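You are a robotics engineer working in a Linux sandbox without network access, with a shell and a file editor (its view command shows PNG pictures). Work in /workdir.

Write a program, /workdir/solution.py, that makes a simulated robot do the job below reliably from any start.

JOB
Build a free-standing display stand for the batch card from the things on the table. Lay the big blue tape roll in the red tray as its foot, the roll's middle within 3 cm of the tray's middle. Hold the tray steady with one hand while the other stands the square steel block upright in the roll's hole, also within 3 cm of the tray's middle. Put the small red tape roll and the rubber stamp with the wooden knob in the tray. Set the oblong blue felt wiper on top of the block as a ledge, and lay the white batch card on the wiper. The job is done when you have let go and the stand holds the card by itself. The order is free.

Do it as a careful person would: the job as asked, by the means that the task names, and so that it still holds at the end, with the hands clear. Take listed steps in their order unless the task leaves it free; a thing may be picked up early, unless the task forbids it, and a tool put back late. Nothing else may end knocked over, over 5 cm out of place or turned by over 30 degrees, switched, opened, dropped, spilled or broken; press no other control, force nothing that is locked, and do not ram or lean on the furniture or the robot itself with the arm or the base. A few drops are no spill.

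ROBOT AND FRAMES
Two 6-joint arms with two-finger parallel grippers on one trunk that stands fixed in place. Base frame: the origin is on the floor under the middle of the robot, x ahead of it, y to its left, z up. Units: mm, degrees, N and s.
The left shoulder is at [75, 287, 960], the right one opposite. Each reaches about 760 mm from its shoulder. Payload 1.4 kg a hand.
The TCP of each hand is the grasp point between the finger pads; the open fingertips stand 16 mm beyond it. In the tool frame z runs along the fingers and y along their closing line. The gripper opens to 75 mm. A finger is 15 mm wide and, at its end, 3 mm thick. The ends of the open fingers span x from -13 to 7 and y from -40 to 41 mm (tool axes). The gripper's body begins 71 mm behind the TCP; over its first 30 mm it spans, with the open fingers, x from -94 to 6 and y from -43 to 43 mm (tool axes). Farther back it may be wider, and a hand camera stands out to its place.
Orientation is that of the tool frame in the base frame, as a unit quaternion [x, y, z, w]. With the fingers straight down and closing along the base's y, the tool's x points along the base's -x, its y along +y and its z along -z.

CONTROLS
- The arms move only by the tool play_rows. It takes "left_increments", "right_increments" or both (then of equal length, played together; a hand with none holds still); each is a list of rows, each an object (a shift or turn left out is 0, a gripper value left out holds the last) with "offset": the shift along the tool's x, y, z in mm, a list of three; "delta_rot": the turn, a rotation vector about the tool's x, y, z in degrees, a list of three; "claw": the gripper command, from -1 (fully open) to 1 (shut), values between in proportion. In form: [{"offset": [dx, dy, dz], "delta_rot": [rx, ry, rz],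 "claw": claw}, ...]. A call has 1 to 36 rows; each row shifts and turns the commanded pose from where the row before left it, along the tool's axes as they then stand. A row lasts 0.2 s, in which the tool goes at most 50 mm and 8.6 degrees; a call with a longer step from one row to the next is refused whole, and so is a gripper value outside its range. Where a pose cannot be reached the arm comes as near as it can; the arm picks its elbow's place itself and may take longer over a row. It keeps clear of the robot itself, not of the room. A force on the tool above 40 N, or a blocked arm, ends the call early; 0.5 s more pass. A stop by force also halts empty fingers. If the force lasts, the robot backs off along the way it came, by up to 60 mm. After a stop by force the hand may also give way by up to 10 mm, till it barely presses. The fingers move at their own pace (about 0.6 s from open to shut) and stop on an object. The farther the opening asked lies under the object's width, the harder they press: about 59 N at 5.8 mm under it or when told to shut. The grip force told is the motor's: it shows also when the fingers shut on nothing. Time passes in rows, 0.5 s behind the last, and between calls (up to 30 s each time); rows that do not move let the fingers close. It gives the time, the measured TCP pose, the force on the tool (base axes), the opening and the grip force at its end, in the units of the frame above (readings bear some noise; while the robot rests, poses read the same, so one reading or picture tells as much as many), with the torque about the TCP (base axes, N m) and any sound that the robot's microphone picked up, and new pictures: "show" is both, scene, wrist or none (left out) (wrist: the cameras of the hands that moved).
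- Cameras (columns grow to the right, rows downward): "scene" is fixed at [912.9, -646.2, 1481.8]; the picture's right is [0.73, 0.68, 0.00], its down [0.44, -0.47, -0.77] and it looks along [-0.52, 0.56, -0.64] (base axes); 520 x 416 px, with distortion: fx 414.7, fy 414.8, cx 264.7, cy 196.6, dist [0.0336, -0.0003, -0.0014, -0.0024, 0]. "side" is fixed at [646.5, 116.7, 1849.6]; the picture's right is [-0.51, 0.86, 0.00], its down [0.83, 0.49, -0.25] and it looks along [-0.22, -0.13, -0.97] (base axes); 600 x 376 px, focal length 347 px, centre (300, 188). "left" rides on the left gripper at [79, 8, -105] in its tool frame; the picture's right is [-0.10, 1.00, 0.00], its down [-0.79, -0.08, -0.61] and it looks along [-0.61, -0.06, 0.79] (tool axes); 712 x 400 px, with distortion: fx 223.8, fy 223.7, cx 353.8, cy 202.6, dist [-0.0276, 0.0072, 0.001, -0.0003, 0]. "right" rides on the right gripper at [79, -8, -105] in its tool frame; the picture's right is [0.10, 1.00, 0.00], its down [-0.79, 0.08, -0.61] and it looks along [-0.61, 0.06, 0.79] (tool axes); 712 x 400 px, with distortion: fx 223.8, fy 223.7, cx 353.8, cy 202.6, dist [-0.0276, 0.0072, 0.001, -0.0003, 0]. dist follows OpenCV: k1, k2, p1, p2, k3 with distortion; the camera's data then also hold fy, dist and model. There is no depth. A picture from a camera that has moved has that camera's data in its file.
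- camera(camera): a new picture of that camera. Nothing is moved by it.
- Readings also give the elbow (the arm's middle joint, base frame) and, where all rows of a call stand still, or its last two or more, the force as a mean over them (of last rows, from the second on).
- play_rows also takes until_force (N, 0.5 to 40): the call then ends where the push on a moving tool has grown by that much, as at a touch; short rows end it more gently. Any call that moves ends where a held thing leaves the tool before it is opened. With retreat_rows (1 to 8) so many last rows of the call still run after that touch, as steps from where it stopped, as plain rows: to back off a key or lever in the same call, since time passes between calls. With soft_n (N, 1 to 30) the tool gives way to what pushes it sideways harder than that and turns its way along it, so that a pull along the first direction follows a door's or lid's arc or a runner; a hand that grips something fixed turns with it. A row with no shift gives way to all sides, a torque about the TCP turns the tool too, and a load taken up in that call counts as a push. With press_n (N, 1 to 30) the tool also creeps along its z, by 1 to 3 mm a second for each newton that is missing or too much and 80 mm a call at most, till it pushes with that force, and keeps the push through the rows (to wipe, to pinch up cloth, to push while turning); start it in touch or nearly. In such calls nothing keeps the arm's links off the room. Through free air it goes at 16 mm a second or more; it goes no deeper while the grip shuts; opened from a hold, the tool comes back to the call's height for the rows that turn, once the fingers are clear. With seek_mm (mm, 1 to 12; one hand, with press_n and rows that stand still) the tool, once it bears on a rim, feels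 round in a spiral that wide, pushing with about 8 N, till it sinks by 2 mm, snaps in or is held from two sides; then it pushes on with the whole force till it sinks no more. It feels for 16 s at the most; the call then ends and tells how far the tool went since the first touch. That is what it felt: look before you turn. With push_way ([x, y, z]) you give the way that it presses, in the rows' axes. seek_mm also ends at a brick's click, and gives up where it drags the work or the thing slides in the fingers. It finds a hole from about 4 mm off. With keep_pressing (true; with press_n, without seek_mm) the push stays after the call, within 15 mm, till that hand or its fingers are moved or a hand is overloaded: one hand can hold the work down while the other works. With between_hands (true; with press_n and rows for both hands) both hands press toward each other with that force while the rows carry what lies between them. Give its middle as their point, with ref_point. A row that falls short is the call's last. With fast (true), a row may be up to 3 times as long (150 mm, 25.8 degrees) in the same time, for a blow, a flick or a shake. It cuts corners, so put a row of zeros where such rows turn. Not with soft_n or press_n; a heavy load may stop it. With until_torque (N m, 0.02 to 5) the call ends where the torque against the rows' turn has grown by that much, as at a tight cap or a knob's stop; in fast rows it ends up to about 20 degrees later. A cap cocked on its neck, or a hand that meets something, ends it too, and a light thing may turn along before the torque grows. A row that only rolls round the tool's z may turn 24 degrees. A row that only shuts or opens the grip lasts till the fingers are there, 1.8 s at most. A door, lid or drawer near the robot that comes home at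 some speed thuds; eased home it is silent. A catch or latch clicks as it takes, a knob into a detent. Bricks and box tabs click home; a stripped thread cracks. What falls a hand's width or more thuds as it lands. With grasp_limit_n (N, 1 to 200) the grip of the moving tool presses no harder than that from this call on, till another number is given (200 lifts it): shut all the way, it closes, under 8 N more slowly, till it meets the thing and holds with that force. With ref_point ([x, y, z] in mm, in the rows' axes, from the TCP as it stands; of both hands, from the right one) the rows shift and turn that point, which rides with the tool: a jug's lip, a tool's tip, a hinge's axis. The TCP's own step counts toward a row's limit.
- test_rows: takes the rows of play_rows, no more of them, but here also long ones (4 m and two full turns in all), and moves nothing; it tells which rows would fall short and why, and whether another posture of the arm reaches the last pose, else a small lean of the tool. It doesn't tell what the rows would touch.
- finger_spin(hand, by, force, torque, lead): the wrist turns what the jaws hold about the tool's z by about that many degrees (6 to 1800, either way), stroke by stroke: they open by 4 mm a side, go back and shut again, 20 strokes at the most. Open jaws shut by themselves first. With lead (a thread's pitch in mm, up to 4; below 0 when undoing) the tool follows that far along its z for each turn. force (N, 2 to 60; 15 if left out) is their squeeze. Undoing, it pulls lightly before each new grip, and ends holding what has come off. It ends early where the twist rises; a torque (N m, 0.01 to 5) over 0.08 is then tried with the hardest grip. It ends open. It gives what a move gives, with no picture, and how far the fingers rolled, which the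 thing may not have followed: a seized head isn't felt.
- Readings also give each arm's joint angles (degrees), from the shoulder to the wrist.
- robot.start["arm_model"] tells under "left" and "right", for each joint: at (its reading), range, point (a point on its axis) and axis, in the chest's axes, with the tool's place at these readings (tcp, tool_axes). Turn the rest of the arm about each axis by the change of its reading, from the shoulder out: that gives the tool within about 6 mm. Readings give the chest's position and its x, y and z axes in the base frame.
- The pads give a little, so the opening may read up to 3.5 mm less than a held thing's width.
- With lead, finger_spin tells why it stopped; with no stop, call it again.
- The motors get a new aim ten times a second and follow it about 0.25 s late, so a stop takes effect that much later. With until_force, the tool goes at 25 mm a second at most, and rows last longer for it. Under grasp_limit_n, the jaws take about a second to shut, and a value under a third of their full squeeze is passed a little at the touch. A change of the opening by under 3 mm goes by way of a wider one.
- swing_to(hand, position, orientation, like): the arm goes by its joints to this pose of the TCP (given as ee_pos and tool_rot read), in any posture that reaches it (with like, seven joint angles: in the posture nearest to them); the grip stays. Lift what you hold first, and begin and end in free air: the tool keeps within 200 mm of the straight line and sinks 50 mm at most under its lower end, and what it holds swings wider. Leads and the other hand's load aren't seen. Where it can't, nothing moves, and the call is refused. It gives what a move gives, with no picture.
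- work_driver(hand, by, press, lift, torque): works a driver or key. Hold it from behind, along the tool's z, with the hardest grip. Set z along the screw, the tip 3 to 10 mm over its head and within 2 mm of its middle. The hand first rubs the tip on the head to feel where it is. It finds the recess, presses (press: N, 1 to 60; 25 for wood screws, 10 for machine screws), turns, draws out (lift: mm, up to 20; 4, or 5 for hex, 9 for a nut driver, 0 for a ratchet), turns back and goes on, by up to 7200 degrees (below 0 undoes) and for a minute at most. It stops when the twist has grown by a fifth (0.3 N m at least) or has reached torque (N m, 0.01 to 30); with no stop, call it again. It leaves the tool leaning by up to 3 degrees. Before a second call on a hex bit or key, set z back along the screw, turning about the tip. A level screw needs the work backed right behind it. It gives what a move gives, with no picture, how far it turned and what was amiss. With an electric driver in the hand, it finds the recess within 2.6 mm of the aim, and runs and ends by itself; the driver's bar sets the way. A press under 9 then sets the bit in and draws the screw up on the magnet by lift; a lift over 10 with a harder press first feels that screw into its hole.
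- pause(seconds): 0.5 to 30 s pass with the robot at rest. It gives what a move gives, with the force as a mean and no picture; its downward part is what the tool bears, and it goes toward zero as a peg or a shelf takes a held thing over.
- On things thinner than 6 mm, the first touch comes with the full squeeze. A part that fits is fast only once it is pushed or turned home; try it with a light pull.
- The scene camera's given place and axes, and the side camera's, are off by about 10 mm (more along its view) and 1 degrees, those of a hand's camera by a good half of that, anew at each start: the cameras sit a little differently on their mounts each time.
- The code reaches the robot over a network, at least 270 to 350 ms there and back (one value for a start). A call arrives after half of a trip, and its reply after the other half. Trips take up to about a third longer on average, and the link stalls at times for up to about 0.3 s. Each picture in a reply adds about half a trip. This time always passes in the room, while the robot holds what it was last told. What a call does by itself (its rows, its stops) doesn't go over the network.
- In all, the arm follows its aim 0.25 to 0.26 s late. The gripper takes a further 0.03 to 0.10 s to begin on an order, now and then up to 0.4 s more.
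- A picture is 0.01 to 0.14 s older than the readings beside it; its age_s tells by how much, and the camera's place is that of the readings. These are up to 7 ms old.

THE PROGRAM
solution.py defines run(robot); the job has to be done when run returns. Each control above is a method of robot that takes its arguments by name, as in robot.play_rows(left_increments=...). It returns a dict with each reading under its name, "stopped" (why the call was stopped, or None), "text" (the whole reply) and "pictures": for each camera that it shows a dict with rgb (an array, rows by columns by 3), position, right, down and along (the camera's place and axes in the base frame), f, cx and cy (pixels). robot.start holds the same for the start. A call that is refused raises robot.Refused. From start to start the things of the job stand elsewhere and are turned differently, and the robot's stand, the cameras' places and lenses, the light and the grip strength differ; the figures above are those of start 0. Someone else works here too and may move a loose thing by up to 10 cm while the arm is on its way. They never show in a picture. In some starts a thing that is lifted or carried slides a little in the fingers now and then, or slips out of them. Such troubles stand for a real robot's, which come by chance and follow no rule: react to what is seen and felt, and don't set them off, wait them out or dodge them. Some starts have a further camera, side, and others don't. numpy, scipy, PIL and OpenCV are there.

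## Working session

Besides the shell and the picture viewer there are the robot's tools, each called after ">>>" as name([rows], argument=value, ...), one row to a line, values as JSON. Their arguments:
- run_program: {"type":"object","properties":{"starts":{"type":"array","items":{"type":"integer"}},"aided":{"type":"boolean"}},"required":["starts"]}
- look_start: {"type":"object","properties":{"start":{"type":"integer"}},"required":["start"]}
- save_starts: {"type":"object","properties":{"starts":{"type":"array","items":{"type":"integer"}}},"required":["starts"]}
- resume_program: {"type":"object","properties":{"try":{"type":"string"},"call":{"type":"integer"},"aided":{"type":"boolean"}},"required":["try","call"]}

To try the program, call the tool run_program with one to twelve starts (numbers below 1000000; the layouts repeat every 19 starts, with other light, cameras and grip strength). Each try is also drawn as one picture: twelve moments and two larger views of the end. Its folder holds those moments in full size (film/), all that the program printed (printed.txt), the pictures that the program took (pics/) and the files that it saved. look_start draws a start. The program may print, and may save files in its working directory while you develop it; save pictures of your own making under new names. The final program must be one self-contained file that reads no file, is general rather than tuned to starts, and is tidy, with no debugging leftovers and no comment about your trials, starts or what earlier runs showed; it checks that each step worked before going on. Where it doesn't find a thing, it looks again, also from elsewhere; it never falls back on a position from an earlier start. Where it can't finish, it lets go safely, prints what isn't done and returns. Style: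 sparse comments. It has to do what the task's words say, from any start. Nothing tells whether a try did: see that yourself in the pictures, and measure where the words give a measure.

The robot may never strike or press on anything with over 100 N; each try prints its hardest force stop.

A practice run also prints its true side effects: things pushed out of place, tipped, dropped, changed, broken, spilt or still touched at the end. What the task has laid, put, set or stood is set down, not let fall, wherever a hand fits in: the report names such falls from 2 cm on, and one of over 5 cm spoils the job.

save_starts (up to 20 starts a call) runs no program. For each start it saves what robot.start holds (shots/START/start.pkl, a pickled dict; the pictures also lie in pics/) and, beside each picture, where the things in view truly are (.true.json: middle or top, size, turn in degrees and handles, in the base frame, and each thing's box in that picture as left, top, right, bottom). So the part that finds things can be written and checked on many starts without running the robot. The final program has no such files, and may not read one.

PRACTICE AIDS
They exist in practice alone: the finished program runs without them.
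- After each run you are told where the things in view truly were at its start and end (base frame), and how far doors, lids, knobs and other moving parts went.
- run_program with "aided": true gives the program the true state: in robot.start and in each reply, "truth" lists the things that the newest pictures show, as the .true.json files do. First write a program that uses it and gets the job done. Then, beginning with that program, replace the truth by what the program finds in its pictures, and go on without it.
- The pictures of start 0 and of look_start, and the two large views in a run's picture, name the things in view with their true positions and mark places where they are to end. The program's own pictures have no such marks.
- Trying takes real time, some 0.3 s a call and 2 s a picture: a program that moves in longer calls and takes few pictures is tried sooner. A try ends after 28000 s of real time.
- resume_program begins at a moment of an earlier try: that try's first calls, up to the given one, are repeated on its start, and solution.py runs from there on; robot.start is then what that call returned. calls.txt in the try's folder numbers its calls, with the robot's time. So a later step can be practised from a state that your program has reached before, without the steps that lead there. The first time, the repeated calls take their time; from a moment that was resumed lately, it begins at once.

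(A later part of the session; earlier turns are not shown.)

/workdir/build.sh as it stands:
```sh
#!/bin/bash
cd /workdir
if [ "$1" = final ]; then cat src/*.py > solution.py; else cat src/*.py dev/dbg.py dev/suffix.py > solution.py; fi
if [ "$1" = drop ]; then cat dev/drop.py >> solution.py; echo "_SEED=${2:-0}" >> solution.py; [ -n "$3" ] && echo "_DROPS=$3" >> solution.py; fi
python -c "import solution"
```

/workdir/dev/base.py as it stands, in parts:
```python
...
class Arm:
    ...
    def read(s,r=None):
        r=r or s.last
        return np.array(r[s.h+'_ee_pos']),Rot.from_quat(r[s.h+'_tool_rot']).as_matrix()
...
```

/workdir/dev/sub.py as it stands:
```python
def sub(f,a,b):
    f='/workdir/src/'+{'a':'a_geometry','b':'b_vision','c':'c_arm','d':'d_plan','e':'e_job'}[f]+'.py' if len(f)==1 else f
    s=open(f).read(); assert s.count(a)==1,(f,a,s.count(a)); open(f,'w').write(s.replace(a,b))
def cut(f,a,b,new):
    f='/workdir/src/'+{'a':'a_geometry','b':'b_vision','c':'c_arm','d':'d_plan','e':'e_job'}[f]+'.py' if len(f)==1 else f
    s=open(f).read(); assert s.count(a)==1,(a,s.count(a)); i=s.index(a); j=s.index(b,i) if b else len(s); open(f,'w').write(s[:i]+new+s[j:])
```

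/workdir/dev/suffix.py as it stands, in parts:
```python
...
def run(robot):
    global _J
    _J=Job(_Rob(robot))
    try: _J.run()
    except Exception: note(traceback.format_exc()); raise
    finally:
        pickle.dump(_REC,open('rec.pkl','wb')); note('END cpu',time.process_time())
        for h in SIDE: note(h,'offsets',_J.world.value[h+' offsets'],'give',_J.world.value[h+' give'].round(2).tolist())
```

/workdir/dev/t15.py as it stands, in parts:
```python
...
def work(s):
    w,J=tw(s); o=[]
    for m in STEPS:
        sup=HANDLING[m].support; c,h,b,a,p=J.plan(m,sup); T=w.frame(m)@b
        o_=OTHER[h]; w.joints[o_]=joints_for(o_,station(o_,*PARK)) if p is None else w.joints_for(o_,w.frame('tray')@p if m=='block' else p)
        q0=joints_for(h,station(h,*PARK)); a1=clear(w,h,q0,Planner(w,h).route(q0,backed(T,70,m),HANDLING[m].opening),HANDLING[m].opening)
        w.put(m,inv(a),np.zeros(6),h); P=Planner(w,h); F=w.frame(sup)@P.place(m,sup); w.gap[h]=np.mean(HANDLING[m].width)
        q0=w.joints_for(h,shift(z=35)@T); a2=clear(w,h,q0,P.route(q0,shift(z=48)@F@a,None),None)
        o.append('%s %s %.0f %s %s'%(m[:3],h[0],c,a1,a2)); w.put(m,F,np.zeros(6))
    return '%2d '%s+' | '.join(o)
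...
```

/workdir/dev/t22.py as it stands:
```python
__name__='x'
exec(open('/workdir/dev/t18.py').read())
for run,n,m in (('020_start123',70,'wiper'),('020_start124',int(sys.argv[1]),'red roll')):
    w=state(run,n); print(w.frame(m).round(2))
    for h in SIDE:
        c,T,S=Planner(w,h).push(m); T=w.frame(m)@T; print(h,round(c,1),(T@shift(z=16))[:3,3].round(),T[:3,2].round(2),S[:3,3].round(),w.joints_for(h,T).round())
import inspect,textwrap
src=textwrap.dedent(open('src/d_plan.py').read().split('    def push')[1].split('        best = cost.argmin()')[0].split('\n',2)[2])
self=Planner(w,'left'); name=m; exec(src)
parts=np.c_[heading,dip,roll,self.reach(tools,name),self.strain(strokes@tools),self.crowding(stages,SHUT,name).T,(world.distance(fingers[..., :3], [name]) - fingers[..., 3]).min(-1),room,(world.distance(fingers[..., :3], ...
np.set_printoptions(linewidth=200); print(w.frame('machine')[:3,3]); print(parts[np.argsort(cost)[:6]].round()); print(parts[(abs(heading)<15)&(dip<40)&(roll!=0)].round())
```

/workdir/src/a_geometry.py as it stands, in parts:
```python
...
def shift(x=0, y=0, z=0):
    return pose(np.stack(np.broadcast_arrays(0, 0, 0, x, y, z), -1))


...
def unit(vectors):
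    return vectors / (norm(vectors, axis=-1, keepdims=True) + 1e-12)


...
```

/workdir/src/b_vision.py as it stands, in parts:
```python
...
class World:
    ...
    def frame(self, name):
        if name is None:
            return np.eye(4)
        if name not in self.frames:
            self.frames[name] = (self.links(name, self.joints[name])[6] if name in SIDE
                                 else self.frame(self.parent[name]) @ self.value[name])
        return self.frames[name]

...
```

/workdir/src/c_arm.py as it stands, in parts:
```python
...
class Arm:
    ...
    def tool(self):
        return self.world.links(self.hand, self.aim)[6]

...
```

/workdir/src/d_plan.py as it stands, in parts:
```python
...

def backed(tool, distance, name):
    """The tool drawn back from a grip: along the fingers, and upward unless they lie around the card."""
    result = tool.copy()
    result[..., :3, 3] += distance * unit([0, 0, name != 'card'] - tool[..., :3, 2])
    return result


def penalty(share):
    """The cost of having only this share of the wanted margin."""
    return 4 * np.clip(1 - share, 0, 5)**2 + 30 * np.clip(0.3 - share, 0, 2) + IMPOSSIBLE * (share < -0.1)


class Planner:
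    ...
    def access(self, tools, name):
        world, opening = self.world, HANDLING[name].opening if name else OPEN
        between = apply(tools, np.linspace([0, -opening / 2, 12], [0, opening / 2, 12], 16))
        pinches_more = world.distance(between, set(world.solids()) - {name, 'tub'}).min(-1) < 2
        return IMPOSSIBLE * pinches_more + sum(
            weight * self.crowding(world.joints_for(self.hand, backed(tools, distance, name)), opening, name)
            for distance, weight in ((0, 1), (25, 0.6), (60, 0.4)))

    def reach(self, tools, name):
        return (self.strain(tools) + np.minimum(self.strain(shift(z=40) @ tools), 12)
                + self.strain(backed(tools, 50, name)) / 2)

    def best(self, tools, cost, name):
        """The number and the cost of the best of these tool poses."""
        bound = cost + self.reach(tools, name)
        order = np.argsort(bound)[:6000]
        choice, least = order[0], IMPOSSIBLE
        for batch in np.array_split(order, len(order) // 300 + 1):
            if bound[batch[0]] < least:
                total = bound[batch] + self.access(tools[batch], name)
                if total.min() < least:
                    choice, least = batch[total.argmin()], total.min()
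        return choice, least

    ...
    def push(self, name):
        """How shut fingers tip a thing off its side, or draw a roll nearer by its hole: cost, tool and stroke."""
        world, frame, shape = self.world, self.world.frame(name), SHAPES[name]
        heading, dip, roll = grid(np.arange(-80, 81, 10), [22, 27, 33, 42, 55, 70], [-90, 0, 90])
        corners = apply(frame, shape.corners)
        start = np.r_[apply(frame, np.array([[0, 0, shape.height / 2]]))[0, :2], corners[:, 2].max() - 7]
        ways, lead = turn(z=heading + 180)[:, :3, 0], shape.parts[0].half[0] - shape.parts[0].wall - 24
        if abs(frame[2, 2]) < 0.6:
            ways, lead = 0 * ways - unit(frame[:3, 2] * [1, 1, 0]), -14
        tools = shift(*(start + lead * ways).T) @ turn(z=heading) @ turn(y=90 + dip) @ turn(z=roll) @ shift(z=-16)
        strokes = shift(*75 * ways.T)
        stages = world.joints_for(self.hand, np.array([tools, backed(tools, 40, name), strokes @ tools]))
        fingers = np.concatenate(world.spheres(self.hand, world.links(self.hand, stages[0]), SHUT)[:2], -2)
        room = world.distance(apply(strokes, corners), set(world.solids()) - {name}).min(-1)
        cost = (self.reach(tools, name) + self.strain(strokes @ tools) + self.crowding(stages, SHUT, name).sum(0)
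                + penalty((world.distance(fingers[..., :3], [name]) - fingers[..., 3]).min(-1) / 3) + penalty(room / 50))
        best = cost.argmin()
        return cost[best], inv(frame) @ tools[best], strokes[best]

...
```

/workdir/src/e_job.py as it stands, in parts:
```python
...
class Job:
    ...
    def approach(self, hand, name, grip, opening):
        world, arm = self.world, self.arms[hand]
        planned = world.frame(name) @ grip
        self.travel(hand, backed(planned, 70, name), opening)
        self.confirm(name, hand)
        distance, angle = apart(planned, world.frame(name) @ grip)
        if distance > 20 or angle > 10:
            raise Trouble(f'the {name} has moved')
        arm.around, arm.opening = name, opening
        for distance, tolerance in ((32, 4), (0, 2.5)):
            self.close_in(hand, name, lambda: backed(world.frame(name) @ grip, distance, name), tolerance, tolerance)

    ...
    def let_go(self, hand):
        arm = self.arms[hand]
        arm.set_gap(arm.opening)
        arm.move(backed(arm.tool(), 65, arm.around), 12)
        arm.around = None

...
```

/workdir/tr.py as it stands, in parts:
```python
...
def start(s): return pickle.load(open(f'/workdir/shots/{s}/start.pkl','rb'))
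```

```bash
cd /workdir && python - <<'E'
exec(open('dev/sub.py').read())
cut('d','def backed(','def penalty(','''def backed(tool, distance):
    """The tool drawn back from a grip: along the fingers and upward, but not along their closing line."""
    way = unit(tool[..., 2, :3] * [1, 0, 1] - [0, 0, 1])
    return tool @ shift(*np.moveaxis(distance * way, -1, 0))


''')
import re,glob
for f in ['src/d_plan.py','src/e_job.py']+glob.glob('dev/t*.py'):
    s=open(f).read(); t=s
    for a in ("backed(tools, distance, name)","backed(tools, 50, name)","backed(tools, 40, name)","backed(planned, 70, name)","backed(world.frame(name) @ grip, distance, name)","self.reach(tools, name)","def reach(self, tools, name)"):
        t=t.replace(a,a[:-7]+')')
    t=t.replace("backed(arm.tool(), 65, arm.around)","backed(arm.tool(), 65)").replace('backed(T,70,m)','backed(T,70)').replace('self.reach(tools,name)','self.reach(tools)')
    if t!=s: open(f,'w').write(t)
sub('d','corners[:, 2].max() - 7]','corners[:, 2].max() - 6]')
sub('d','shape.parts[0].wall - 24','shape.parts[0].wall - 29')
sub('d','fingers[..., 3]).min(-1) / 3)','fingers[..., 3] + 4).min(-1) / 6)')
E
grep -n "backed(\|reach(" src/*.py | cut -c1-140;  export OMP_NUM_THREADS=1 OPENBLAS_NUM_THREADS=1; python dev/t22.py 95 | head -19 | tail -15
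```

```text
src/d_plan.py:56:def backed(tool, distance):
src/d_plan.py:105:            weight * self.crowding(world.joints_for(self.hand, backed(tools, distance)), opening, name)
src/d_plan.py:108:    def reach(self, tools):
src/d_plan.py:110:                + self.strain(backed(tools, 50)) / 2)
src/d_plan.py:114:        bound = cost + self.reach(tools)
src/d_plan.py:156:        cost = cost[:, None] + turn_cost + self.reach(tools)
src/d_plan.py:187:        stages = world.joints_for(self.hand, np.array([tools, backed(tools, 40), strokes @ tools]))
src/d_plan.py:190:        cost = (self.reach(tools) + self.strain(strokes @ tools) + self.crowding(stages, SHUT, name).sum(0)
src/e_job.py:95:        self.travel(hand, backed(planned, 70), opening)
src/e_job.py:102:            self.close_in(hand, name, lambda: backed(world.frame(name) @ grip, distance), tolerance, tolerance)
src/e_job.py:115:        arm.move(backed(arm.tool(), 65), 12)
left 319.7 [ 558. -341.  825.] [ 0.2 -0.7 -0.7] [ -2. -75.   0.] [-49.  84.  13.  38. -15.  16.]
right 0.0 [ 558. -341.  825.] [ 0.3 -0.1 -0.9] [ -2. -75.   0.] [-4. 50. 66. 45. -1.  4.]
[[  1.    0.    0.  673.4]
 [  0.    1.    0.  212. ]
 [  0.    0.    1.  780. ]
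 [  0.    0.    0.    1. ]]
left 10.2 [684. 212. 793.] [ 0.9  0.  -0.5] [-75.   0.   0.] [ -5.  55. 101. -40.   6. -91.]
right 165.9 [682. 219. 793.] [ 0.7  0.6 -0.4] [-57. -48.   0.] [ 46.  97.  14.  -5.  -5. -85.]
[ 663.6 -493.7  780. ]
[[  0.  27. -90.   1.   0.   8.   0.   0.  -1.  39.   1.]
 [  0.  22. -90.   1.   0.   2.   0.   1.  -3.  39.   6.]
 [-50.  22. -90.   1.   0.   2.   0.   1.  -3.  37.   6.]
 [-10.  22. -90.   1.   0.   2.   0.   1.  -3.  38.   5.]
 [  0.  27.  90.   1.   0.   8.   0.   1.  -1.  39.   1.]
 [-50.  27. -90.   1.   0.   9.   0.   0.  -1.  37.   1.]]
```

```bash
cd /workdir && python - <<'E'
exec(open('dev/sub.py').read())
sub('d','fingers[..., 3] + 4).min(-1) / 6)','fingers[..., 3] + 6).min(-1) / 7)')
E
./build.sh; sed -n '184,188p' runs/020_start124/calls.txt; sed -n '166,169p' runs/020_start123/calls.txt
```

```text
184 385.2 s play_rows
185 385.5 s camera
186 389.2 s play_rows
187 389.5 s camera
188 412.2 s play_rows
166 345.1 s camera
167 348.2 s play_rows
168 348.5 s camera
169 379.0 s camera
```

>>> resume_program(try="020_start124", call=186, aided=true)

```text
start 124: the program crashed; ended at 389 s after 0 calls; force stops 0; side effects: none; picture: runs/023_start124/film.png
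truly, at the start (base frame, mm): masking tape middle [521.0, -396.0, 792.0], turned 91.0 degrees; reject tray middle [543.0, -87.0, 805.0], turned 104.0 degrees; height gauge block middle [506.0, 134.0, 825.0], turned -72.0 degrees; insulating tape middle [650.0, 302.0, 789.0], turned -68.0 degrees; rubber stamp middle [383.0, -571.0, 819.0], turned 125.0 degrees; felt wiper middle [379.0, -351.0, 801.0], turned 60.0 degrees; batch card middle [410.0, 190.0, 811.0], turned -90.0 degrees; thermal paste tub middle [410.0, 190.0, 795.0], turned -90.0 degrees; main switch middle [425.0, -807.0, 852.0], turned to 0.0 degrees (shut -90.0, open 0.0)
truly, at the end (base frame, mm): masking tape middle [546.0, -82.0, 796.0], turned 134.0 degrees; reject tray middle [543.0, -84.0, 805.0], turned 104.0 degrees; height gauge block middle [545.0, -81.0, 829.0], turned 134.0 degrees; insulating tape middle [670.0, 218.0, 789.0], turned -67.0 degrees; rubber stamp middle [383.0, -571.0, 819.0], turned 125.0 degrees; felt wiper middle [379.0, -351.0, 801.0], turned 60.0 degrees; batch card middle [410.0, 190.0, 811.0], turned -90.0 degrees; thermal paste tub middle [410.0, 190.0, 795.0], turned -90.0 degrees; busbar middle [525.0, 563.0, 787.0], turned -87.0 degrees; mica board middle [415.0, 690.0, 781.0], turned -88.0 degrees; busbar middle [525.0, 619.0, 787.0], turned -93.0 degrees; busbar middle [573.0, 563.0, 787.0], turned -91.0 degrees; busbar tray middle [550.0, 620.0, 790.0], turned -90.0 degrees; busbar middle [525.0, 675.0, 787.0], turned -94.0 degrees; pusher back button middle [660.0, -430.0, 832.0], slid to -0.0 (shut 0.0, open 5.0); busbar middle [573.0, 619.0, 787.0], turned -94.0 degrees
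truly, parts that move: main switch turns from -90 (shut) to 0 (open) degrees: 0 at the start, 0 to 0 on the way, 0 at the end; pusher back button slides from 0 (shut) to 5 (open) mm: -0 at the start, -0 to -0 on the way, -0 at the end; stack press button slides from 0 (shut) to 5 (open) mm: -0 at the start, -0 to -0 on the way, -0 at the end; cell call button slides from 0 (shut) to 5 (open) mm: -0 at the start, -0 to -0 on the way, -0 at the end; clamp switch turns from -45 (shut) to 45 (open) degrees: -45 at the start, -45 to -45 on the way, -45 at the end; middle cupboard right door turns from 0 (shut) to 110 (open) degrees: 0 at the start, 0 to 0 on the way, 0 at the end; stack pusher slides from 90 (shut) to -500 (open) mm: 0 at the start, 0 to 0 on the way, 0 at the end
Traceback (most recent call last):
  File "solution.py", line 1482, in run
    _J=Job(_Rob(robot))
  File "solution.py", line 1126, in __init__
    self.world = World(robot.start)
                 ~~~~~^^^^^^^^^^^^^
  File "solution.py", line 489, in __init__
    self.mount = {hand: inv(read_pose(start, hand)) @ camera_pose(start['pictures'][hand]) for hand in SIDE}
                                                                  ~~~~~~~~~~~~~~~~~^^^^^^
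KeyError: 'left'
```

```bash
cd /workdir && python - <<'E'
exec(open('dev/sub.py').read())
sub('dev/suffix.py','''    global _J
''','''    global _J
    if 'left' not in robot.start['pictures']: robot.start['pictures']={c:robot.camera(camera=c)['pictures'][c] for c in('scene','left','right')}
''')
E
./build.sh
```

```text
(no output)
```

>>> resume_program(try="020_start124", call=186, aided=true)

```text
start 124: the program ran to its end; ended at 972 s after 224 calls; force stops 0; side effects: none; picture: runs/024_start124/film.png
truly, at the start (base frame, mm): masking tape middle [521.0, -396.0, 792.0], turned 91.0 degrees; reject tray middle [543.0, -87.0, 805.0], turned 104.0 degrees; height gauge block middle [506.0, 134.0, 825.0], turned -72.0 degrees; insulating tape middle [650.0, 302.0, 789.0], turned -68.0 degrees; rubber stamp middle [383.0, -571.0, 819.0], turned 125.0 degrees; felt wiper middle [379.0, -351.0, 801.0], turned 60.0 degrees; batch card middle [410.0, 190.0, 811.0], turned -90.0 degrees; thermal paste tub middle [410.0, 190.0, 795.0], turned -90.0 degrees; main switch middle [425.0, -807.0, 852.0], turned to 0.0 degrees (shut -90.0, open 0.0)
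truly, at the end (base frame, mm): masking tape middle [546.0, -82.0, 796.0], turned 134.0 degrees; reject tray middle [543.0, -84.0, 805.0], turned 104.0 degrees; height gauge block middle [545.0, -81.0, 829.0], turned 134.0 degrees; insulating tape middle [688.0, 206.0, 789.0], turned -69.0 degrees; rubber stamp middle [532.0, -197.0, 823.0], turned -178.0 degrees; felt wiper middle [542.0, -80.0, 896.0], turned 25.0 degrees; batch card middle [542.0, -78.0, 918.0], turned -79.0 degrees; thermal paste tub middle [410.0, 190.0, 795.0], turned -90.0 degrees; busbar middle [525.0, 563.0, 787.0], turned -87.0 degrees; mica board middle [415.0, 690.0, 781.0], turned -88.0 degrees; busbar middle [525.0, 619.0, 787.0], turned -93.0 degrees; busbar middle [573.0, 563.0, 787.0], turned -91.0 degrees; busbar tray middle [550.0, 620.0, 790.0], turned -90.0 degrees; busbar middle [525.0, 675.0, 787.0], turned -94.0 degrees; pusher back button middle [660.0, -430.0, 832.0], slid to -0.0 (shut 0.0, open 5.0); busbar middle [573.0, 619.0, 787.0], turned -94.0 degrees
truly, parts that move: main switch turns from -90 (shut) to 0 (open) degrees: 0 at the start, 0 to 0 on the way, 0 at the end; pusher back button slides from 0 (shut) to 5 (open) mm: -0 at the start, -0 to -0 on the way, -0 at the end; stack press button slides from 0 (shut) to 5 (open) mm: -0 at the start, -0 to -0 on the way, -0 at the end; cell call button slides from 0 (shut) to 5 (open) mm: -0 at the start, -0 to -0 on the way, -0 at the end; clamp switch turns from -45 (shut) to 45 (open) degrees: -45 at the start, -45 to -45 on the way, -45 at the end; stack pusher slides from 90 (shut) to -500 (open) mm: 0 at the start, 0 to 0 on the way, 0 at the end; feed speed switch turns from -45 (shut) to 45 (open) degrees: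 -45 at the start, -45 to -45 on the way, -45 at the end; feed start button slides from 0 (shut) to 5 (open) mm: -0 at the start, -0 to -0 on the way, -0 at the end
Trouble: the red roll has moved
Trouble: the red roll has moved
There is no way to take the red roll.
Trouble: not in place: red roll
There is no way to take the red roll.
Trouble: not in place: red roll
There is no way to take the red roll.
Trouble: not in place: red roll
There is no way to take the red roll.
Trouble: not in place: red roll
There is no way to take the red roll.
Trouble: not in place: red roll
Not done: red roll
```

>>> resume_program(try="020_start123", call=167, aided=true)

```text
start 123: the program ran to its end; ended at 996 s after 207 calls; force stops 0; side effects: none; picture: runs/025_start123/film.png
truly, at the start (base frame, mm): masking tape middle [611.0, -321.0, 792.0], turned -21.0 degrees; reject tray middle [604.0, -62.0, 805.0], turned 87.0 degrees; height gauge block middle [555.0, 315.0, 825.0], turned 112.0 degrees; insulating tape middle [690.0, 389.0, 789.0], turned -119.0 degrees; rubber stamp middle [453.0, -511.0, 819.0], turned -82.0 degrees; felt wiper middle [441.0, -320.0, 801.0], turned -145.0 degrees; batch card middle [460.0, 240.0, 811.0], turned -90.0 degrees; thermal paste tub middle [460.0, 240.0, 795.0], turned -90.0 degrees; main switch middle [475.0, -757.0, 852.0], turned to 0.0 degrees (shut -90.0, open 0.0); feed start button middle [450.0, -830.0, 847.0], slid to -0.0 (shut 0.0, open 5.0)
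truly, at the end (base frame, mm): masking tape middle [605.0, -59.0, 796.0], turned -14.0 degrees; reject tray middle [605.0, -61.0, 805.0], turned 87.0 degrees; height gauge block middle [603.0, -57.0, 829.0], turned 65.0 degrees; insulating tape middle [588.0, 49.0, 793.0], turned -115.0 degrees; rubber stamp middle [560.0, -168.0, 823.0], turned -34.0 degrees; felt wiper middle [572.0, -347.0, 800.0], turned 178.0 degrees; batch card middle [460.0, 240.0, 811.0], turned -90.0 degrees; thermal paste tub middle [460.0, 240.0, 795.0], turned -90.0 degrees; busbar middle [575.0, 613.0, 787.0], turned -87.0 degrees; main switch middle [475.0, -757.0, 852.0], turned to 0.0 degrees (shut -90.0, open 0.0)
truly, parts that move: main switch turns from -90 (shut) to 0 (open) degrees: 0 at the start, 0 to 0 on the way, 0 at the end; feed start button slides from 0 (shut) to 5 (open) mm: -0 at the start, -0 to -0 on the way, -0 at the end; pusher back button slides from 0 (shut) to 5 (open) mm: -0 at the start, -0 to -0 on the way, -0 at the end; stack press button slides from 0 (shut) to 5 (open) mm: -0 at the start, -0 to -0 on the way, -0 at the end; cell call button slides from 0 (shut) to 5 (open) mm: -0 at the start, -0 to -0 on the way, -0 at the end; clamp switch turns from -45 (shut) to 45 (open) degrees: -45 at the start, -45 to -45 on the way, -45 at the end; feed speed switch turns from -45 (shut) to 45 (open) degrees: -45 at the start, -45 to -45 on the way, -45 at the end; middle cupboard right door turns from 0 (shut) to 110 (open) degrees: 0 at the start, 0 to 0 on the way, 0 at the end
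Trouble: not found: red roll, wiper
Trouble: not found: red roll, wiper
Trouble: not in place: red roll, wiper, card
Trouble: not in place: red roll, wiper, card
Trouble: not in place: red roll, wiper, card
Trouble: not in place: red roll, wiper, card
Trouble: not in place: red roll, wiper, card
Not done: red roll, wiper, card
```

```bash
cd /workdir; wc -l src/*.py; cat build.sh; cat src/e_job.py
```

```text
  285 src/a_geometry.py
  466 src/b_vision.py
  130 src/c_arm.py
  227 src/d_plan.py
  293 src/e_job.py
 1401 total
#!/bin/bash
cd /workdir
if [ "$1" = final ]; then cat src/*.py > solution.py; else cat src/*.py dev/dbg.py dev/suffix.py > solution.py; fi
if [ "$1" = drop ]; then cat dev/drop.py >> solution.py; echo "_SEED=${2:-0}" >> solution.py; [ -n "$3" ] && echo "_DROPS=$3" >> solution.py; fi
python -c "import solution"


# The job.

PARK = (260, 400, 1010, 0, 10)
SURVEY = ((400, 170, 1000, -15, 10), (460, 330, 985, 0, 12), (400, 470, 990, 5, 10))
DETOUR = 20
MOST_ATTEMPTS = 10


def station(hand, x, y, z, yaw, tilt):
    return pinch(x, y * SIDE[hand], z, yaw * SIDE[hand], tilt, 0)


class Job:
    def __init__(self, robot):
        self.robot = robot
        self.world = World(robot.start)
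        self.arms = {hand: Arm(robot, self.world, hand) for hand in SIDE}
        for hand, arm in self.arms.items():
            arm.partner = self.arms[OTHER[hand]]
        self.fixed = [camera for camera in robot.start['pictures'] if camera not in SIDE]
        self.origin, self.dropped, self.surveys, self.searches = {}, set(), 0, 0

    def look(self, *cameras):
        self.world.look({camera: self.robot.camera(camera=camera)['pictures'][camera] for camera in cameras})
        return self.world.views

    def sees(self, name):
        return any(seen == name for seen, _ in self.world.seen)

    def confirm(self, name, *cameras):
        self.look(*cameras)
        if name and not self.sees(name):
            missed = self.world.missed
            self.look(*(camera for camera in (*self.fixed, *SIDE) if camera not in cameras))
            if not self.sees(name) and name in missed | self.world.missed:
                raise Trouble(f'the {name} is not seen where it was')

    def travel(self, hand, tool, gap=None, retreat=False):
        arm = self.arms[hand]
        arm.through(Planner(self.world, hand).route(arm.aim, tool, gap, retreat), 22 if arm.held else 40, gap=gap)

    def park(self, hand):
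        if apart(self.world.frame(hand), station(hand, *PARK))[0] > 60:
            self.travel(hand, station(hand, *PARK), retreat=True)

    def inspect(self, frame):
        views = []
        for hand in SIDE:
            cost, tool = Planner(self.world, hand).lookout(frame)
            if cost < DETOUR:
                self.travel(hand, tool, OPEN)
                views += self.look(hand)
                self.park(hand)
        return views

    def survey(self):
        """Looks over the bench, from other places each time, and finds what is not where it was."""
        world, views = self.world, []
        sidestep = 45 * np.array([np.sin(-2 * self.surveys), np.sin(-self.surveys), 0, 0, 0])
        self.surveys += 1
        for hand in SIDE:
            for spot in SURVEY:
                self.travel(hand, station(hand, *spot + sidestep), OPEN)
                views += self.look(hand)
            self.park(hand)
        views += self.look(*self.fixed)
        covered = {HANDLING[name].support for name in ('wiper', 'card') if self.in_place(name) and self.sees(name)}
        hunches = {name: world.find(name, views) for name in THINGS if name not in covered}
        for name, hunch in hunches.items():
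            if name not in world.value and 'machine' in world.value:
                views += self.inspect(hunch)
                world.find(name, views, CONVINCING)
        if 'card' in world.value and 'card' not in world.fallen and not self.in_place('card'):
            world.lay('tub', world.frame('card') @ shift(z=-SHAPES['tub'].height), 0)

    def close_in(self, hand, name, target, across, upward, watchers=()):
        """Moves and looks until the tool is at target(), which goes with the named thing."""
        for _ in range(5):
            aimed = target()
            self.arms[hand].move(aimed)
            self.confirm(name, hand, *watchers)
            miss = norm((self.world.frame(hand) - target())[:3, 3] / [across, across, upward])
            if miss < 1 and apart(self.world.frame(hand), target())[1] < across:
                return
            if apart(aimed, target())[0] > 15:
                raise Trouble(f'the {name} has moved')
        if miss > 2:
            raise Trouble(f'the {hand} hand does not get to its place')

    def approach(self, hand, name, grip, opening):
        world, arm = self.world, self.arms[hand]
        planned = world.frame(name) @ grip
        self.travel(hand, backed(planned, 70), opening)
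        self.confirm(name, hand)
        distance, angle = apart(planned, world.frame(name) @ grip)
        if distance > 20 or angle > 10:
            raise Trouble(f'the {name} has moved')
        arm.around, arm.opening = name, opening
        for distance, tolerance in ((32, 4), (0, 2.5)):
            self.close_in(hand, name, lambda: backed(world.frame(name) @ grip, distance), tolerance, tolerance)

    def grasp(self, hand, name, grip):
        arm, handling = self.arms[hand], HANDLING[name]
        self.approach(hand, name, grip, handling.opening)
        arm.set_gap(0, handling.force)
        if not handling.width[0] < self.world.gap[hand] < handling.width[1]:
            raise Trouble(f'the fingers missed the {name}')
        arm.held = name

    def let_go(self, hand):
        arm = self.arms[hand]
        arm.set_gap(arm.opening)
        arm.move(backed(arm.tool(), 65), 12)
        arm.around = None

    def nudge(self, name):
        """Pushes a thing that cannot be gripped as it lies."""
        self.free_hands()
        plans = {hand: Planner(self.world, hand).push(name) for hand in SIDE}
        hand = min(plans, key=lambda hand: plans[hand][0])
        cost, tool, stroke = plans[hand]
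        if cost < IMPOSSIBLE:
            self.approach(hand, name, tool, SHUT)
            self.arms[hand].move(stroke @ self.arms[hand].tool(), 7, touching=True)
            self.let_go(hand)
            self.world.forget(name)
            raise Trouble(f'the {name} had to be pushed')

    def pick(self, hand, name, before, after):
        world, arm = self.world, self.arms[hand]
        self.grasp(hand, name, before)
        world.put(name, inv(after), 3 * IN_HAND, hand)
        self.origin[name] = world.frame(name)
        arm.lift()
        self.look(hand)

    def set_down(self, hand, name, support):
        world, arm = self.world, self.arms[hand]
        place = Planner(world, hand).place(name, support)
        watchers = [OTHER[hand]] if name == 'card' else []

        def above(height):
            return shift(z=height) @ world.frame(support) @ place @ inv(world.value[name])

        self.travel(hand, above(48))
        self.confirm(support, hand, *watchers)
        for height, across, upward in ((36, 4, 10), (8, 2.8, 7)):
            self.close_in(hand, support, lambda: above(height), across, upward, watchers)
        arm.lower(above(0))
        if (world.frame(hand) - above(0))[2, 3] > 12:
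            raise Trouble(f'the {name} does not go down to its place')
        world.lay(name, world.frame(support) @ place, 3)
        self.dropped.discard(name)
        self.let_go(hand)
        self.confirm(name, *self.fixed, hand, *watchers)

    def put_back(self, hand):
        arm, name = self.arms[hand], self.arms[hand].held
        tool = self.origin[name] @ inv(self.world.value[name])
        arm.lift()
        self.travel(hand, shift(z=40) @ tool, retreat=True)
        arm.move(shift(z=10) @ tool)
        arm.lower(tool)
        self.world.forget(name)
        self.let_go(hand)

    def plan(self, name, support):
        """The cheapest way: cost, hand, its grip before and after shutting, and the other hand's part."""
        world, plans = self.world, []
        parked = {hand: joints_for(hand, station(hand, *PARK)) for hand in SIDE}
        for hand in SIDE:
            cost, before, after, end = Planner(world, hand, [parked[OTHER[hand]]]).transfer(name, support)
            busy = world.joints_for(hand, np.array([world.frame(name) @ before, end, shift(z=60) @ end]))
            helper, extra, part = Planner(world, OTHER[hand], [parked[hand], *busy]), 0, None
            if support == 'blue roll':
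                extra, part = helper.tray_grip()
            if support == 'wiper':
                extra, part = helper.lookout(world.frame(support))
            plans.append((cost + extra, hand, before, after, part))
        return min(plans, key=lambda plan: plan[0])

    def transfer(self, name, support):
        cost, hand, before, after, part = self.plan(name, support)
        if cost >= IMPOSSIBLE:
            print(f'There is no way to take the {name}.')
            return False
        other = OTHER[hand]
        self.park(other)
        if support == 'blue roll':
            self.park(hand)
            self.grasp(other, 'tray', part)
            self.world.loosen('tray', 2 * ON_TABLE)
        if support == 'wiper':
            self.park(hand)
            self.travel(other, part, OPEN)
            self.confirm(support, other)
        self.pick(hand, name, before, after)
        self.set_down(hand, name, support)
        if support == 'blue roll':
            self.let_go(other)
        return True

    def lies_on(self, upper, name):
        world = self.world
        if upper in self.dropped and upper in world.value:
            return world.distance(apply(world.frame(upper), SHAPES[upper].spheres[:, :3]), [name]).min() < 12
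        return HANDLING[upper].support == name and self.in_place(upper)

    def uncover(self, name):
        return all(self.uncover(upper) and self.transfer(upper, None)
                   for upper in STEPS[STEPS.index(name) + 1:] if self.lies_on(upper, name))

    def bring(self, name):
        support = HANDLING[name].support
        if self.uncover(name):
            cost = self.plan(name, support)[0]
            if cost > DETOUR and cost > DETOUR + self.plan(name, None)[0]:
                self.transfer(name, None)
            elif cost >= IMPOSSIBLE and name in ('blue roll', 'red roll', 'wiper'):
                self.nudge(name)
            self.transfer(name, support)

    def free(self, hand):
        arm = self.arms[hand]
        if arm.around and arm.held in (None, 'tray'):
            self.let_go(hand)
        elif arm.slipped():
            self.world.forget(arm.held)
            self.dropped.add(arm.held)
            arm.held, arm.around, self.world.load[hand] = None, None, 0.0
        elif arm.held:
            self.put_back(hand)
        self.park(hand)

    def free_hands(self):
        first, second = sorted(SIDE, key=lambda hand: {None: 0, 'tray': 2}.get(self.arms[hand].around, 1))
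        with contextlib.suppress(Trouble):
            self.free(first)
        self.free(second)
        self.free(first)

    def in_place(self, name):
        world, handling = self.world, HANDLING[name]
        if name in self.dropped or not {name, handling.support, 'tray'} <= world.value.keys() or world.parent[name]:
            return False
        frame = inv(world.frame(handling.support)) @ world.frame(name)
        if frame[2, 2] < 0.99 or abs(frame[2, 3] - handling.level) > 8:
            return False
        if name in ('red roll', 'stamp'):
            return world.in_tray(world.frame(name)[:3, 3]).all()
        return norm(frame[:2, 3]) < 17

    def unfinished(self):
        return [name for name in STEPS if not self.in_place(name)]

    def build(self):
        self.survey()
        missing = [name for name in THINGS if name not in self.world.value]
        self.searches = self.searches + 1 if missing else 0
        if missing and (self.searches < 3 or 'tray' in missing):
            raise Trouble('not found: ' + ', '.join(missing))
        for name in STEPS:
            unfinished = self.unfinished()
            if name in unfinished and name not in missing and HANDLING[name].support not in unfinished:
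                self.bring(name)
        self.free_hands()
        self.look(*self.fixed, *SIDE)
        if self.unfinished() or not self.sees('card'):
            raise Trouble('not in place: ' + ', '.join(self.unfinished() or ['card']))

    def run(self):
        world = self.world
        world.look(self.robot.start['pictures'])
        for name in THINGS[:5]:
            world.find(name, [view for view in world.views if view.camera in self.fixed])
        for attempt in range(MOST_ATTEMPTS + 3):
            try:
                if attempt:
                    self.free_hands()
                if attempt >= MOST_ATTEMPTS:
                    break
                self.build()
                print('The stand holds the card.')
                return
            except (Trouble, self.robot.Refused) as trouble:
                print('Trouble:', trouble)
        print('Not done:', ', '.join(self.unfinished() or ['card']))


def run(robot):
    Job(robot).run()
```

```bash
cd /workdir; cat src/d_plan.py
```

```text
# Choosing grips, places and ways.

class Handling:
    def __init__(self, support, level, width, opening, weight, force=200):
        self.support, self.level, self.width = support, level, width
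        self.opening, self.weight, self.force = opening, weight, force


HANDLING = {
    'blue roll': Handling('tray', TRAY_FLOOR, (12, 24), 48, 1.3),
    'block': Handling('blue roll', 0, (36, 43), OPEN, 11.2),
    'red roll': Handling('tray', TRAY_FLOOR, (57, 65), OPEN, 0.4, 30),
    'stamp': Handling('tray', TRAY_FLOOR, (26, 35), OPEN, 0.5, 30),
    'wiper': Handling('block', 91, (19, 28), 60, 0.6),
    'card': Handling('wiper', 42, (0.6, 9), 27, 0.1, 15),
    'tray': Handling(None, 0, (0.6, 9), 36, 0, 30),
}
STEPS = ('blue roll', 'block', 'red roll', 'stamp', 'wiper', 'card')
TILTS = np.r_[-10, 0, 10, 20:50:5, 48, 51, 55:80:5]
IMPOSSIBLE = 100


def pinch(x, y, z, yaw, tilt, bite):
    """Fingers closing level on a point, which lies `bite` beyond the TCP."""
    return shift(x, y, z) @ turn(z=yaw) @ turn(y=180 - tilt) @ shift(z=-bite)


def grips(name):
    """Tool poses in the thing's frame before and after shutting, and their cost."""
    if name == 'card':
        side, slant, dip, roll = grid([-1, 1], np.arange(-50, 51, 10), [15, 19, 24], [-90, 90])
        corner = turn(z=180 + 31 * side) @ shift(66 - np.abs(slant) / 8, 0, 0.8) @ turn(z=180 + slant)
        return (shift(z=2) @ corner @ turn(y=90 + dip) @ turn(z=roll), corner @ turn(y=90) @ turn(z=roll),
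                (slant / 50)**2 + (dip - 15) / 10)
    side, bite, lower, tilt = grid(
        [-47, 47] if name == 'blue roll' else [0],
        {'blue roll': [3], 'red roll': [8], 'stamp': [2], 'wiper': [4], 'block': [0, 8]}[name],
        [0, 13, 26] if name == 'block' else [0],
        {'block': np.r_[-90:-10:10, TILTS], 'stamp': np.r_[-130:131:10]}.get(name, TILTS))
    height = {'blue roll': 19.5, 'red roll': np.interp(tilt, [30, 55], [14.5, 20]), 'stamp': 62, 'wiper': 32,
              'block': np.interp(tilt, [55, 75], [70, 76])}[name]
    tools = pinch(0, side, height - lower, 0, tilt, bite)
    return tools, tools, ((tilt - 20) / 40)**2 + 2 * (bite > bite.min()) + lower / 3


def sides(name):
    """The turns that a grip may be given about the thing, and their cost. Shutting fingers undo a slight skew."""
    flip, yaw, skew = grid([0, 1] if name in ('block', 'blue roll', 'red roll') else [0],
                           range(0, 360, {'wiper': 180, 'card': 180, 'block': 90}.get(name, 10)),
                           {'block': [0, -5, 5, -12, 12], 'wiper': [0, -15, 15]}.get(name, [0]))
    return shift(z=flip * SHAPES[name].height) @ turn(x=180 * flip) @ turn(z=yaw + skew), np.abs(skew)


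def backed(tool, distance):
    """The tool drawn back from a grip: along the fingers and upward, but not along their closing line."""
    way = unit(tool[..., 2, :3] * [1, 0, 1] - [0, 0, 1])
    return tool @ shift(*np.moveaxis(distance * way, -1, 0))


def penalty(share):
    """The cost of having only this share of the wanted margin."""
    return 4 * np.clip(1 - share, 0, 5)**2 + 30 * np.clip(0.3 - share, 0, 2) + IMPOSSIBLE * (share < -0.1)


class Planner:
    def __init__(self, world, hand, other_joints=()):
        self.world, self.hand = world, hand
        self.held = [name for name in world.solids() if world.parent[name] == hand]
        other = OTHER[hand]
        self.other = np.vstack([group[::1 + len(group) // 10] for q in list(other_joints) or [world.joints[other]]
                                for group in world.spheres(other, world.links(other, q))])

    def strain(self, tools):
        q = self.world.joints_for(self.hand, tools)
        margin = np.minimum(q - JOINT_LOW, JOINT_HIGH - q) / [25, 20, 33, 10, 20, 15]
        return (([14, 3, 14, 3, 3, 3] * np.maximum(1 - margin, 0)**2 + IMPOSSIBLE * (margin < 0)).sum(-1)
                + (q / 90)**2 @ [1, 0, 0, 0, 0.5, 0.3])

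    def crowding(self, q, gap, target=None, room=1.0):
        """The cost of what the arm, and what it holds, come near at these joint positions."""
        world, frames = self.world, self.world.links(self.hand, q)
        groups = world.spheres(self.hand, frames, gap)
        fingers, body = np.concatenate(groups[:2], -2), np.concatenate(groups[2:], -2)
        names = set(world.solids()) - set(self.held)
        checks = [(fingers, names - {target}, 10, 7), (body, names, 18, 0)]
        checks += [(placed(shift(z=12 * (room == 1)) @ frames[6] @ world.value[name], SHAPES[name].spheres), names, 10, 0)
                   for name in self.held]
        cost = 0
        for spheres, obstacles, margin, allowance in checks:
            centres, radii = spheres[..., :3], spheres[..., 3]
            cost += penalty((world.distance(centres, obstacles) - radii).min(-1) / (margin * room))
            cost += penalty((centres[..., 2] - radii - TABLE + allowance).min(-1) / (margin * room))
            few = spheres[..., ::3 if spheres is not body else 1, :]
            gaps = (cdist(few[..., :3].reshape(-1, 3), self.other[:, :3]) - self.other[:, 3]).min(1)
            cost += penalty((gaps.reshape(few.shape[:-1]) - few[..., 3] - 24).min(-1) / 40)
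        return cost

    def access(self, tools, name):
        world, opening = self.world, HANDLING[name].opening if name else OPEN
        between = apply(tools, np.linspace([0, -opening / 2, 12], [0, opening / 2, 12], 16))
        pinches_more = world.distance(between, set(world.solids()) - {name, 'tub'}).min(-1) < 2
        return IMPOSSIBLE * pinches_more + sum(
            weight * self.crowding(world.joints_for(self.hand, backed(tools, distance)), opening, name)
            for distance, weight in ((0, 1), (25, 0.6), (60, 0.4)))

    def reach(self, tools):
        return (self.strain(tools) + np.minimum(self.strain(shift(z=40) @ tools), 12)
                + self.strain(backed(tools, 50)) / 2)

    def best(self, tools, cost, name):
        """The number and the cost of the best of these tool poses."""
        bound = cost + self.reach(tools)
        order = np.argsort(bound)[:6000]
        choice, least = order[0], IMPOSSIBLE
        for batch in np.array_split(order, len(order) // 300 + 1):
            if bound[batch[0]] < least:
                total = bound[batch] + self.access(tools[batch], name)
                if total.min() < least:
                    choice, least = batch[total.argmin()], total.min()
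        return choice, least

    def places(self, name, support):
        """Where the thing may go, in its support's frame (with none: aside on the bench), and each place's cost."""
        world, others = self.world, set(self.world.solids()) - {name}
        spots, cost, rests = np.zeros((1, 3)), np.zeros(1), [np.eye(4)]
        if support is None:
            front = min(world.frame(other)[0, 3] for other in others & {'tray', 'tub'})
            spots = np.stack(grid(front + [0, 50, 100], np.arange(-450, 451, 30), [TABLE]), 1)
            spots = spots[~world.in_tray(spots)]
            cost = penalty((world.distance(spots + [0, 0, 25], others) - 55) / 40)
            cost += norm(spots - world.frame(name)[:3, 3], axis=1) / 300 + norm(spots[:, :2], axis=1) / 60
            if name in ('block', 'stamp'):
                rests.extend(SHAPES[name].resting(90, 0) @ turn(z=[0, 90, 180, 270]))
        elif name == 'blue roll':
            spots = np.stack(grid([-6, 0, 6], [-6, 0, 6], [0]), 1)
            cost = norm(spots, axis=1) / 5
        elif support == 'tray':
            spots = np.stack(grid(np.arange(-120, 121, 12), np.arange(-52, 53, 13), [0]), 1)
            room = world.distance(apply(world.frame('tray'), spots + [0, 0, 15]), others) - 34
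            keep = np.argsort(-room)[:50]
            spots, cost = spots[keep], penalty(room[keep] / 14)
        spots = spots + [0, 0, HANDLING[name].level if support else 0]
        spot, yaw, rest = grid(range(len(spots)), range(0, 360, 10 if len(spots) > 9 else 5), range(len(rests)))
        places = shift(*spots[spot].T) @ turn(z=yaw) @ np.array(rests)[rest]
        # What lies with its top toward the robot can be stood up next.
        return places, cost[spot] + (rest > 0) * (25 + 15 * places[:, 0, 2])

    def transfer(self, name, support):
        """The best grip for taking the thing and setting it down: cost, tool before and after shutting, at the end."""
        before, after, cost = grips(name)
        turns, turn_cost = sides(name)
        takes = turns @ before[:, None]
        tools = self.world.frame(name) @ takes
        cost = cost[:, None] + turn_cost + self.reach(tools)
        within = cost < IMPOSSIBLE
        if within.any():
            cost[within] += self.access(tools[within], name)
        places, place_cost = self.places(name, support)
        easiest = np.argsort(cost.min(1))[:48]
        ends = (self.world.frame(support) @ places @ after[easiest, None]).reshape(-1, 4, 4)
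        choice, least = self.best(ends, (cost.min(1)[easiest, None] + place_cost).ravel(), name)
        grip = easiest[choice // len(places)]
        take = takes[grip, cost[grip].argmin()]
        # Only the stamp's knob is round, so its turn in the hand matters.
        return least, take, take if name == 'stamp' else after[grip], ends[choice]

    def place(self, name, support):
        places, cost = self.places(name, support)
        choice, least = self.best(self.world.frame(support) @ places @ inv(self.world.value[name]), cost, name)
        if least >= IMPOSSIBLE:
            raise Trouble(f'there is no way to set the {name} down')
        return places[choice]

    def push(self, name):
        """How shut fingers tip a thing off its side, or draw a roll nearer by its hole: cost, tool and stroke."""
        world, frame, shape = self.world, self.world.frame(name), SHAPES[name]
        heading, dip, roll = grid(np.arange(-80, 81, 10), [22, 27, 33, 42, 55, 70], [-90, 0, 90])
        corners = apply(frame, shape.corners)
        start = np.r_[apply(frame, np.array([[0, 0, shape.height / 2]]))[0, :2], corners[:, 2].max() - 6]
        ways, lead = turn(z=heading + 180)[:, :3, 0], shape.parts[0].half[0] - shape.parts[0].wall - 29
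        if abs(frame[2, 2]) < 0.6:
            ways, lead = 0 * ways - unit(frame[:3, 2] * [1, 1, 0]), -14
        tools = shift(*(start + lead * ways).T) @ turn(z=heading) @ turn(y=90 + dip) @ turn(z=roll) @ shift(z=-16)
        strokes = shift(*75 * ways.T)
        stages = world.joints_for(self.hand, np.array([tools, backed(tools, 40), strokes @ tools]))
        fingers = np.concatenate(world.spheres(self.hand, world.links(self.hand, stages[0]), SHUT)[:2], -2)
        room = world.distance(apply(strokes, corners), set(world.solids()) - {name}).min(-1)
        cost = (self.reach(tools) + self.strain(strokes @ tools) + self.crowding(stages, SHUT, name).sum(0)
                + penalty((world.distance(fingers[..., :3], [name]) - fingers[..., 3] + 6).min(-1) / 7) + penalty(room / 50))
        best = cost.argmin()
        return cost[best], inv(frame) @ tools[best], strokes[best]

    def tray_grip(self):
        spots = [(x, 98 * s, 0) for s in (-1, 1) for x in range(-120, 121, 30)]
        spots += [(163 * s, y, 90) for s in (-1, 1) for y in range(-60, 61, 30)]
        spot, flip, tilt = grid(np.arange(len(spots)), [0, 180], TILTS)
        x, y, yaw = np.array(spots)[spot].T
        tools = pinch(x, y, 38, yaw + flip, tilt, 4)
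        choice, least = self.best(self.world.frame('tray') @ tools, ((tilt - 20) / 40)**2, 'tray')
        return least, tools[choice]

    def lookout(self, frame):
        yaw, tilt, distance = grid(np.arange(-90, 91, 10), [35, 45, 55, 65], [175, 205])
        tools = pinch(*frame[:3, 3] + [0, 0, 50], yaw, tilt, distance) @ shift(-26)
        choice, least = self.best(tools, np.abs(tilt - 55) / 10 + distance / 60, None)
        return least, tools[choice]

    def route(self, start, tool, gap, retreat=False):
        """Joint positions that lead to a tool pose, rising and drawing in as far as the things between need."""
        end = within_range(self.world.joints_for(self.hand, tool))
        rises = [a * np.array([0, -1, 0, 1, 0, 0]) + b * np.array([0, -0.8, 1, -0.2, 0, 0])
                 for a, b in zip((0, 2.5, 5, 8, 12, 18, 26, 0, 5, 10, 16), (0, 0, 0, 0, 0, 0, 0, 12, 12, 15, 30))]
        routes = np.clip([[start, start + a, end + b, end] for a in rises for b in rises], JOINT_LOW, JOINT_HIGH - 2)
        paths = np.concatenate([np.linspace(routes[:, k], routes[:, k + 1], count, axis=1)
                                for k, count in enumerate((4, 28, 4))], 1)
        points = links(self.hand, paths)[6][..., :3, 3]
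        lengths = norm(np.diff(points, axis=1), axis=2)
        crowding = self.crowding(paths, gap, room=3)
        if self.held:
            crowding += (points[..., 2] - TABLE) / 100
        cost = (lengths * (1 + crowding[:, 1:] + crowding[:, :-1])).sum(1) + 100 * crowding.max(1)
        best = cost.argmin()
        if crowding[best].max() >= IMPOSSIBLE > crowding[best, 0] and not retreat:
            raise Trouble(f'the {self.hand} hand has no free way')
        return np.vstack([routes[best, 1:3], end])
```

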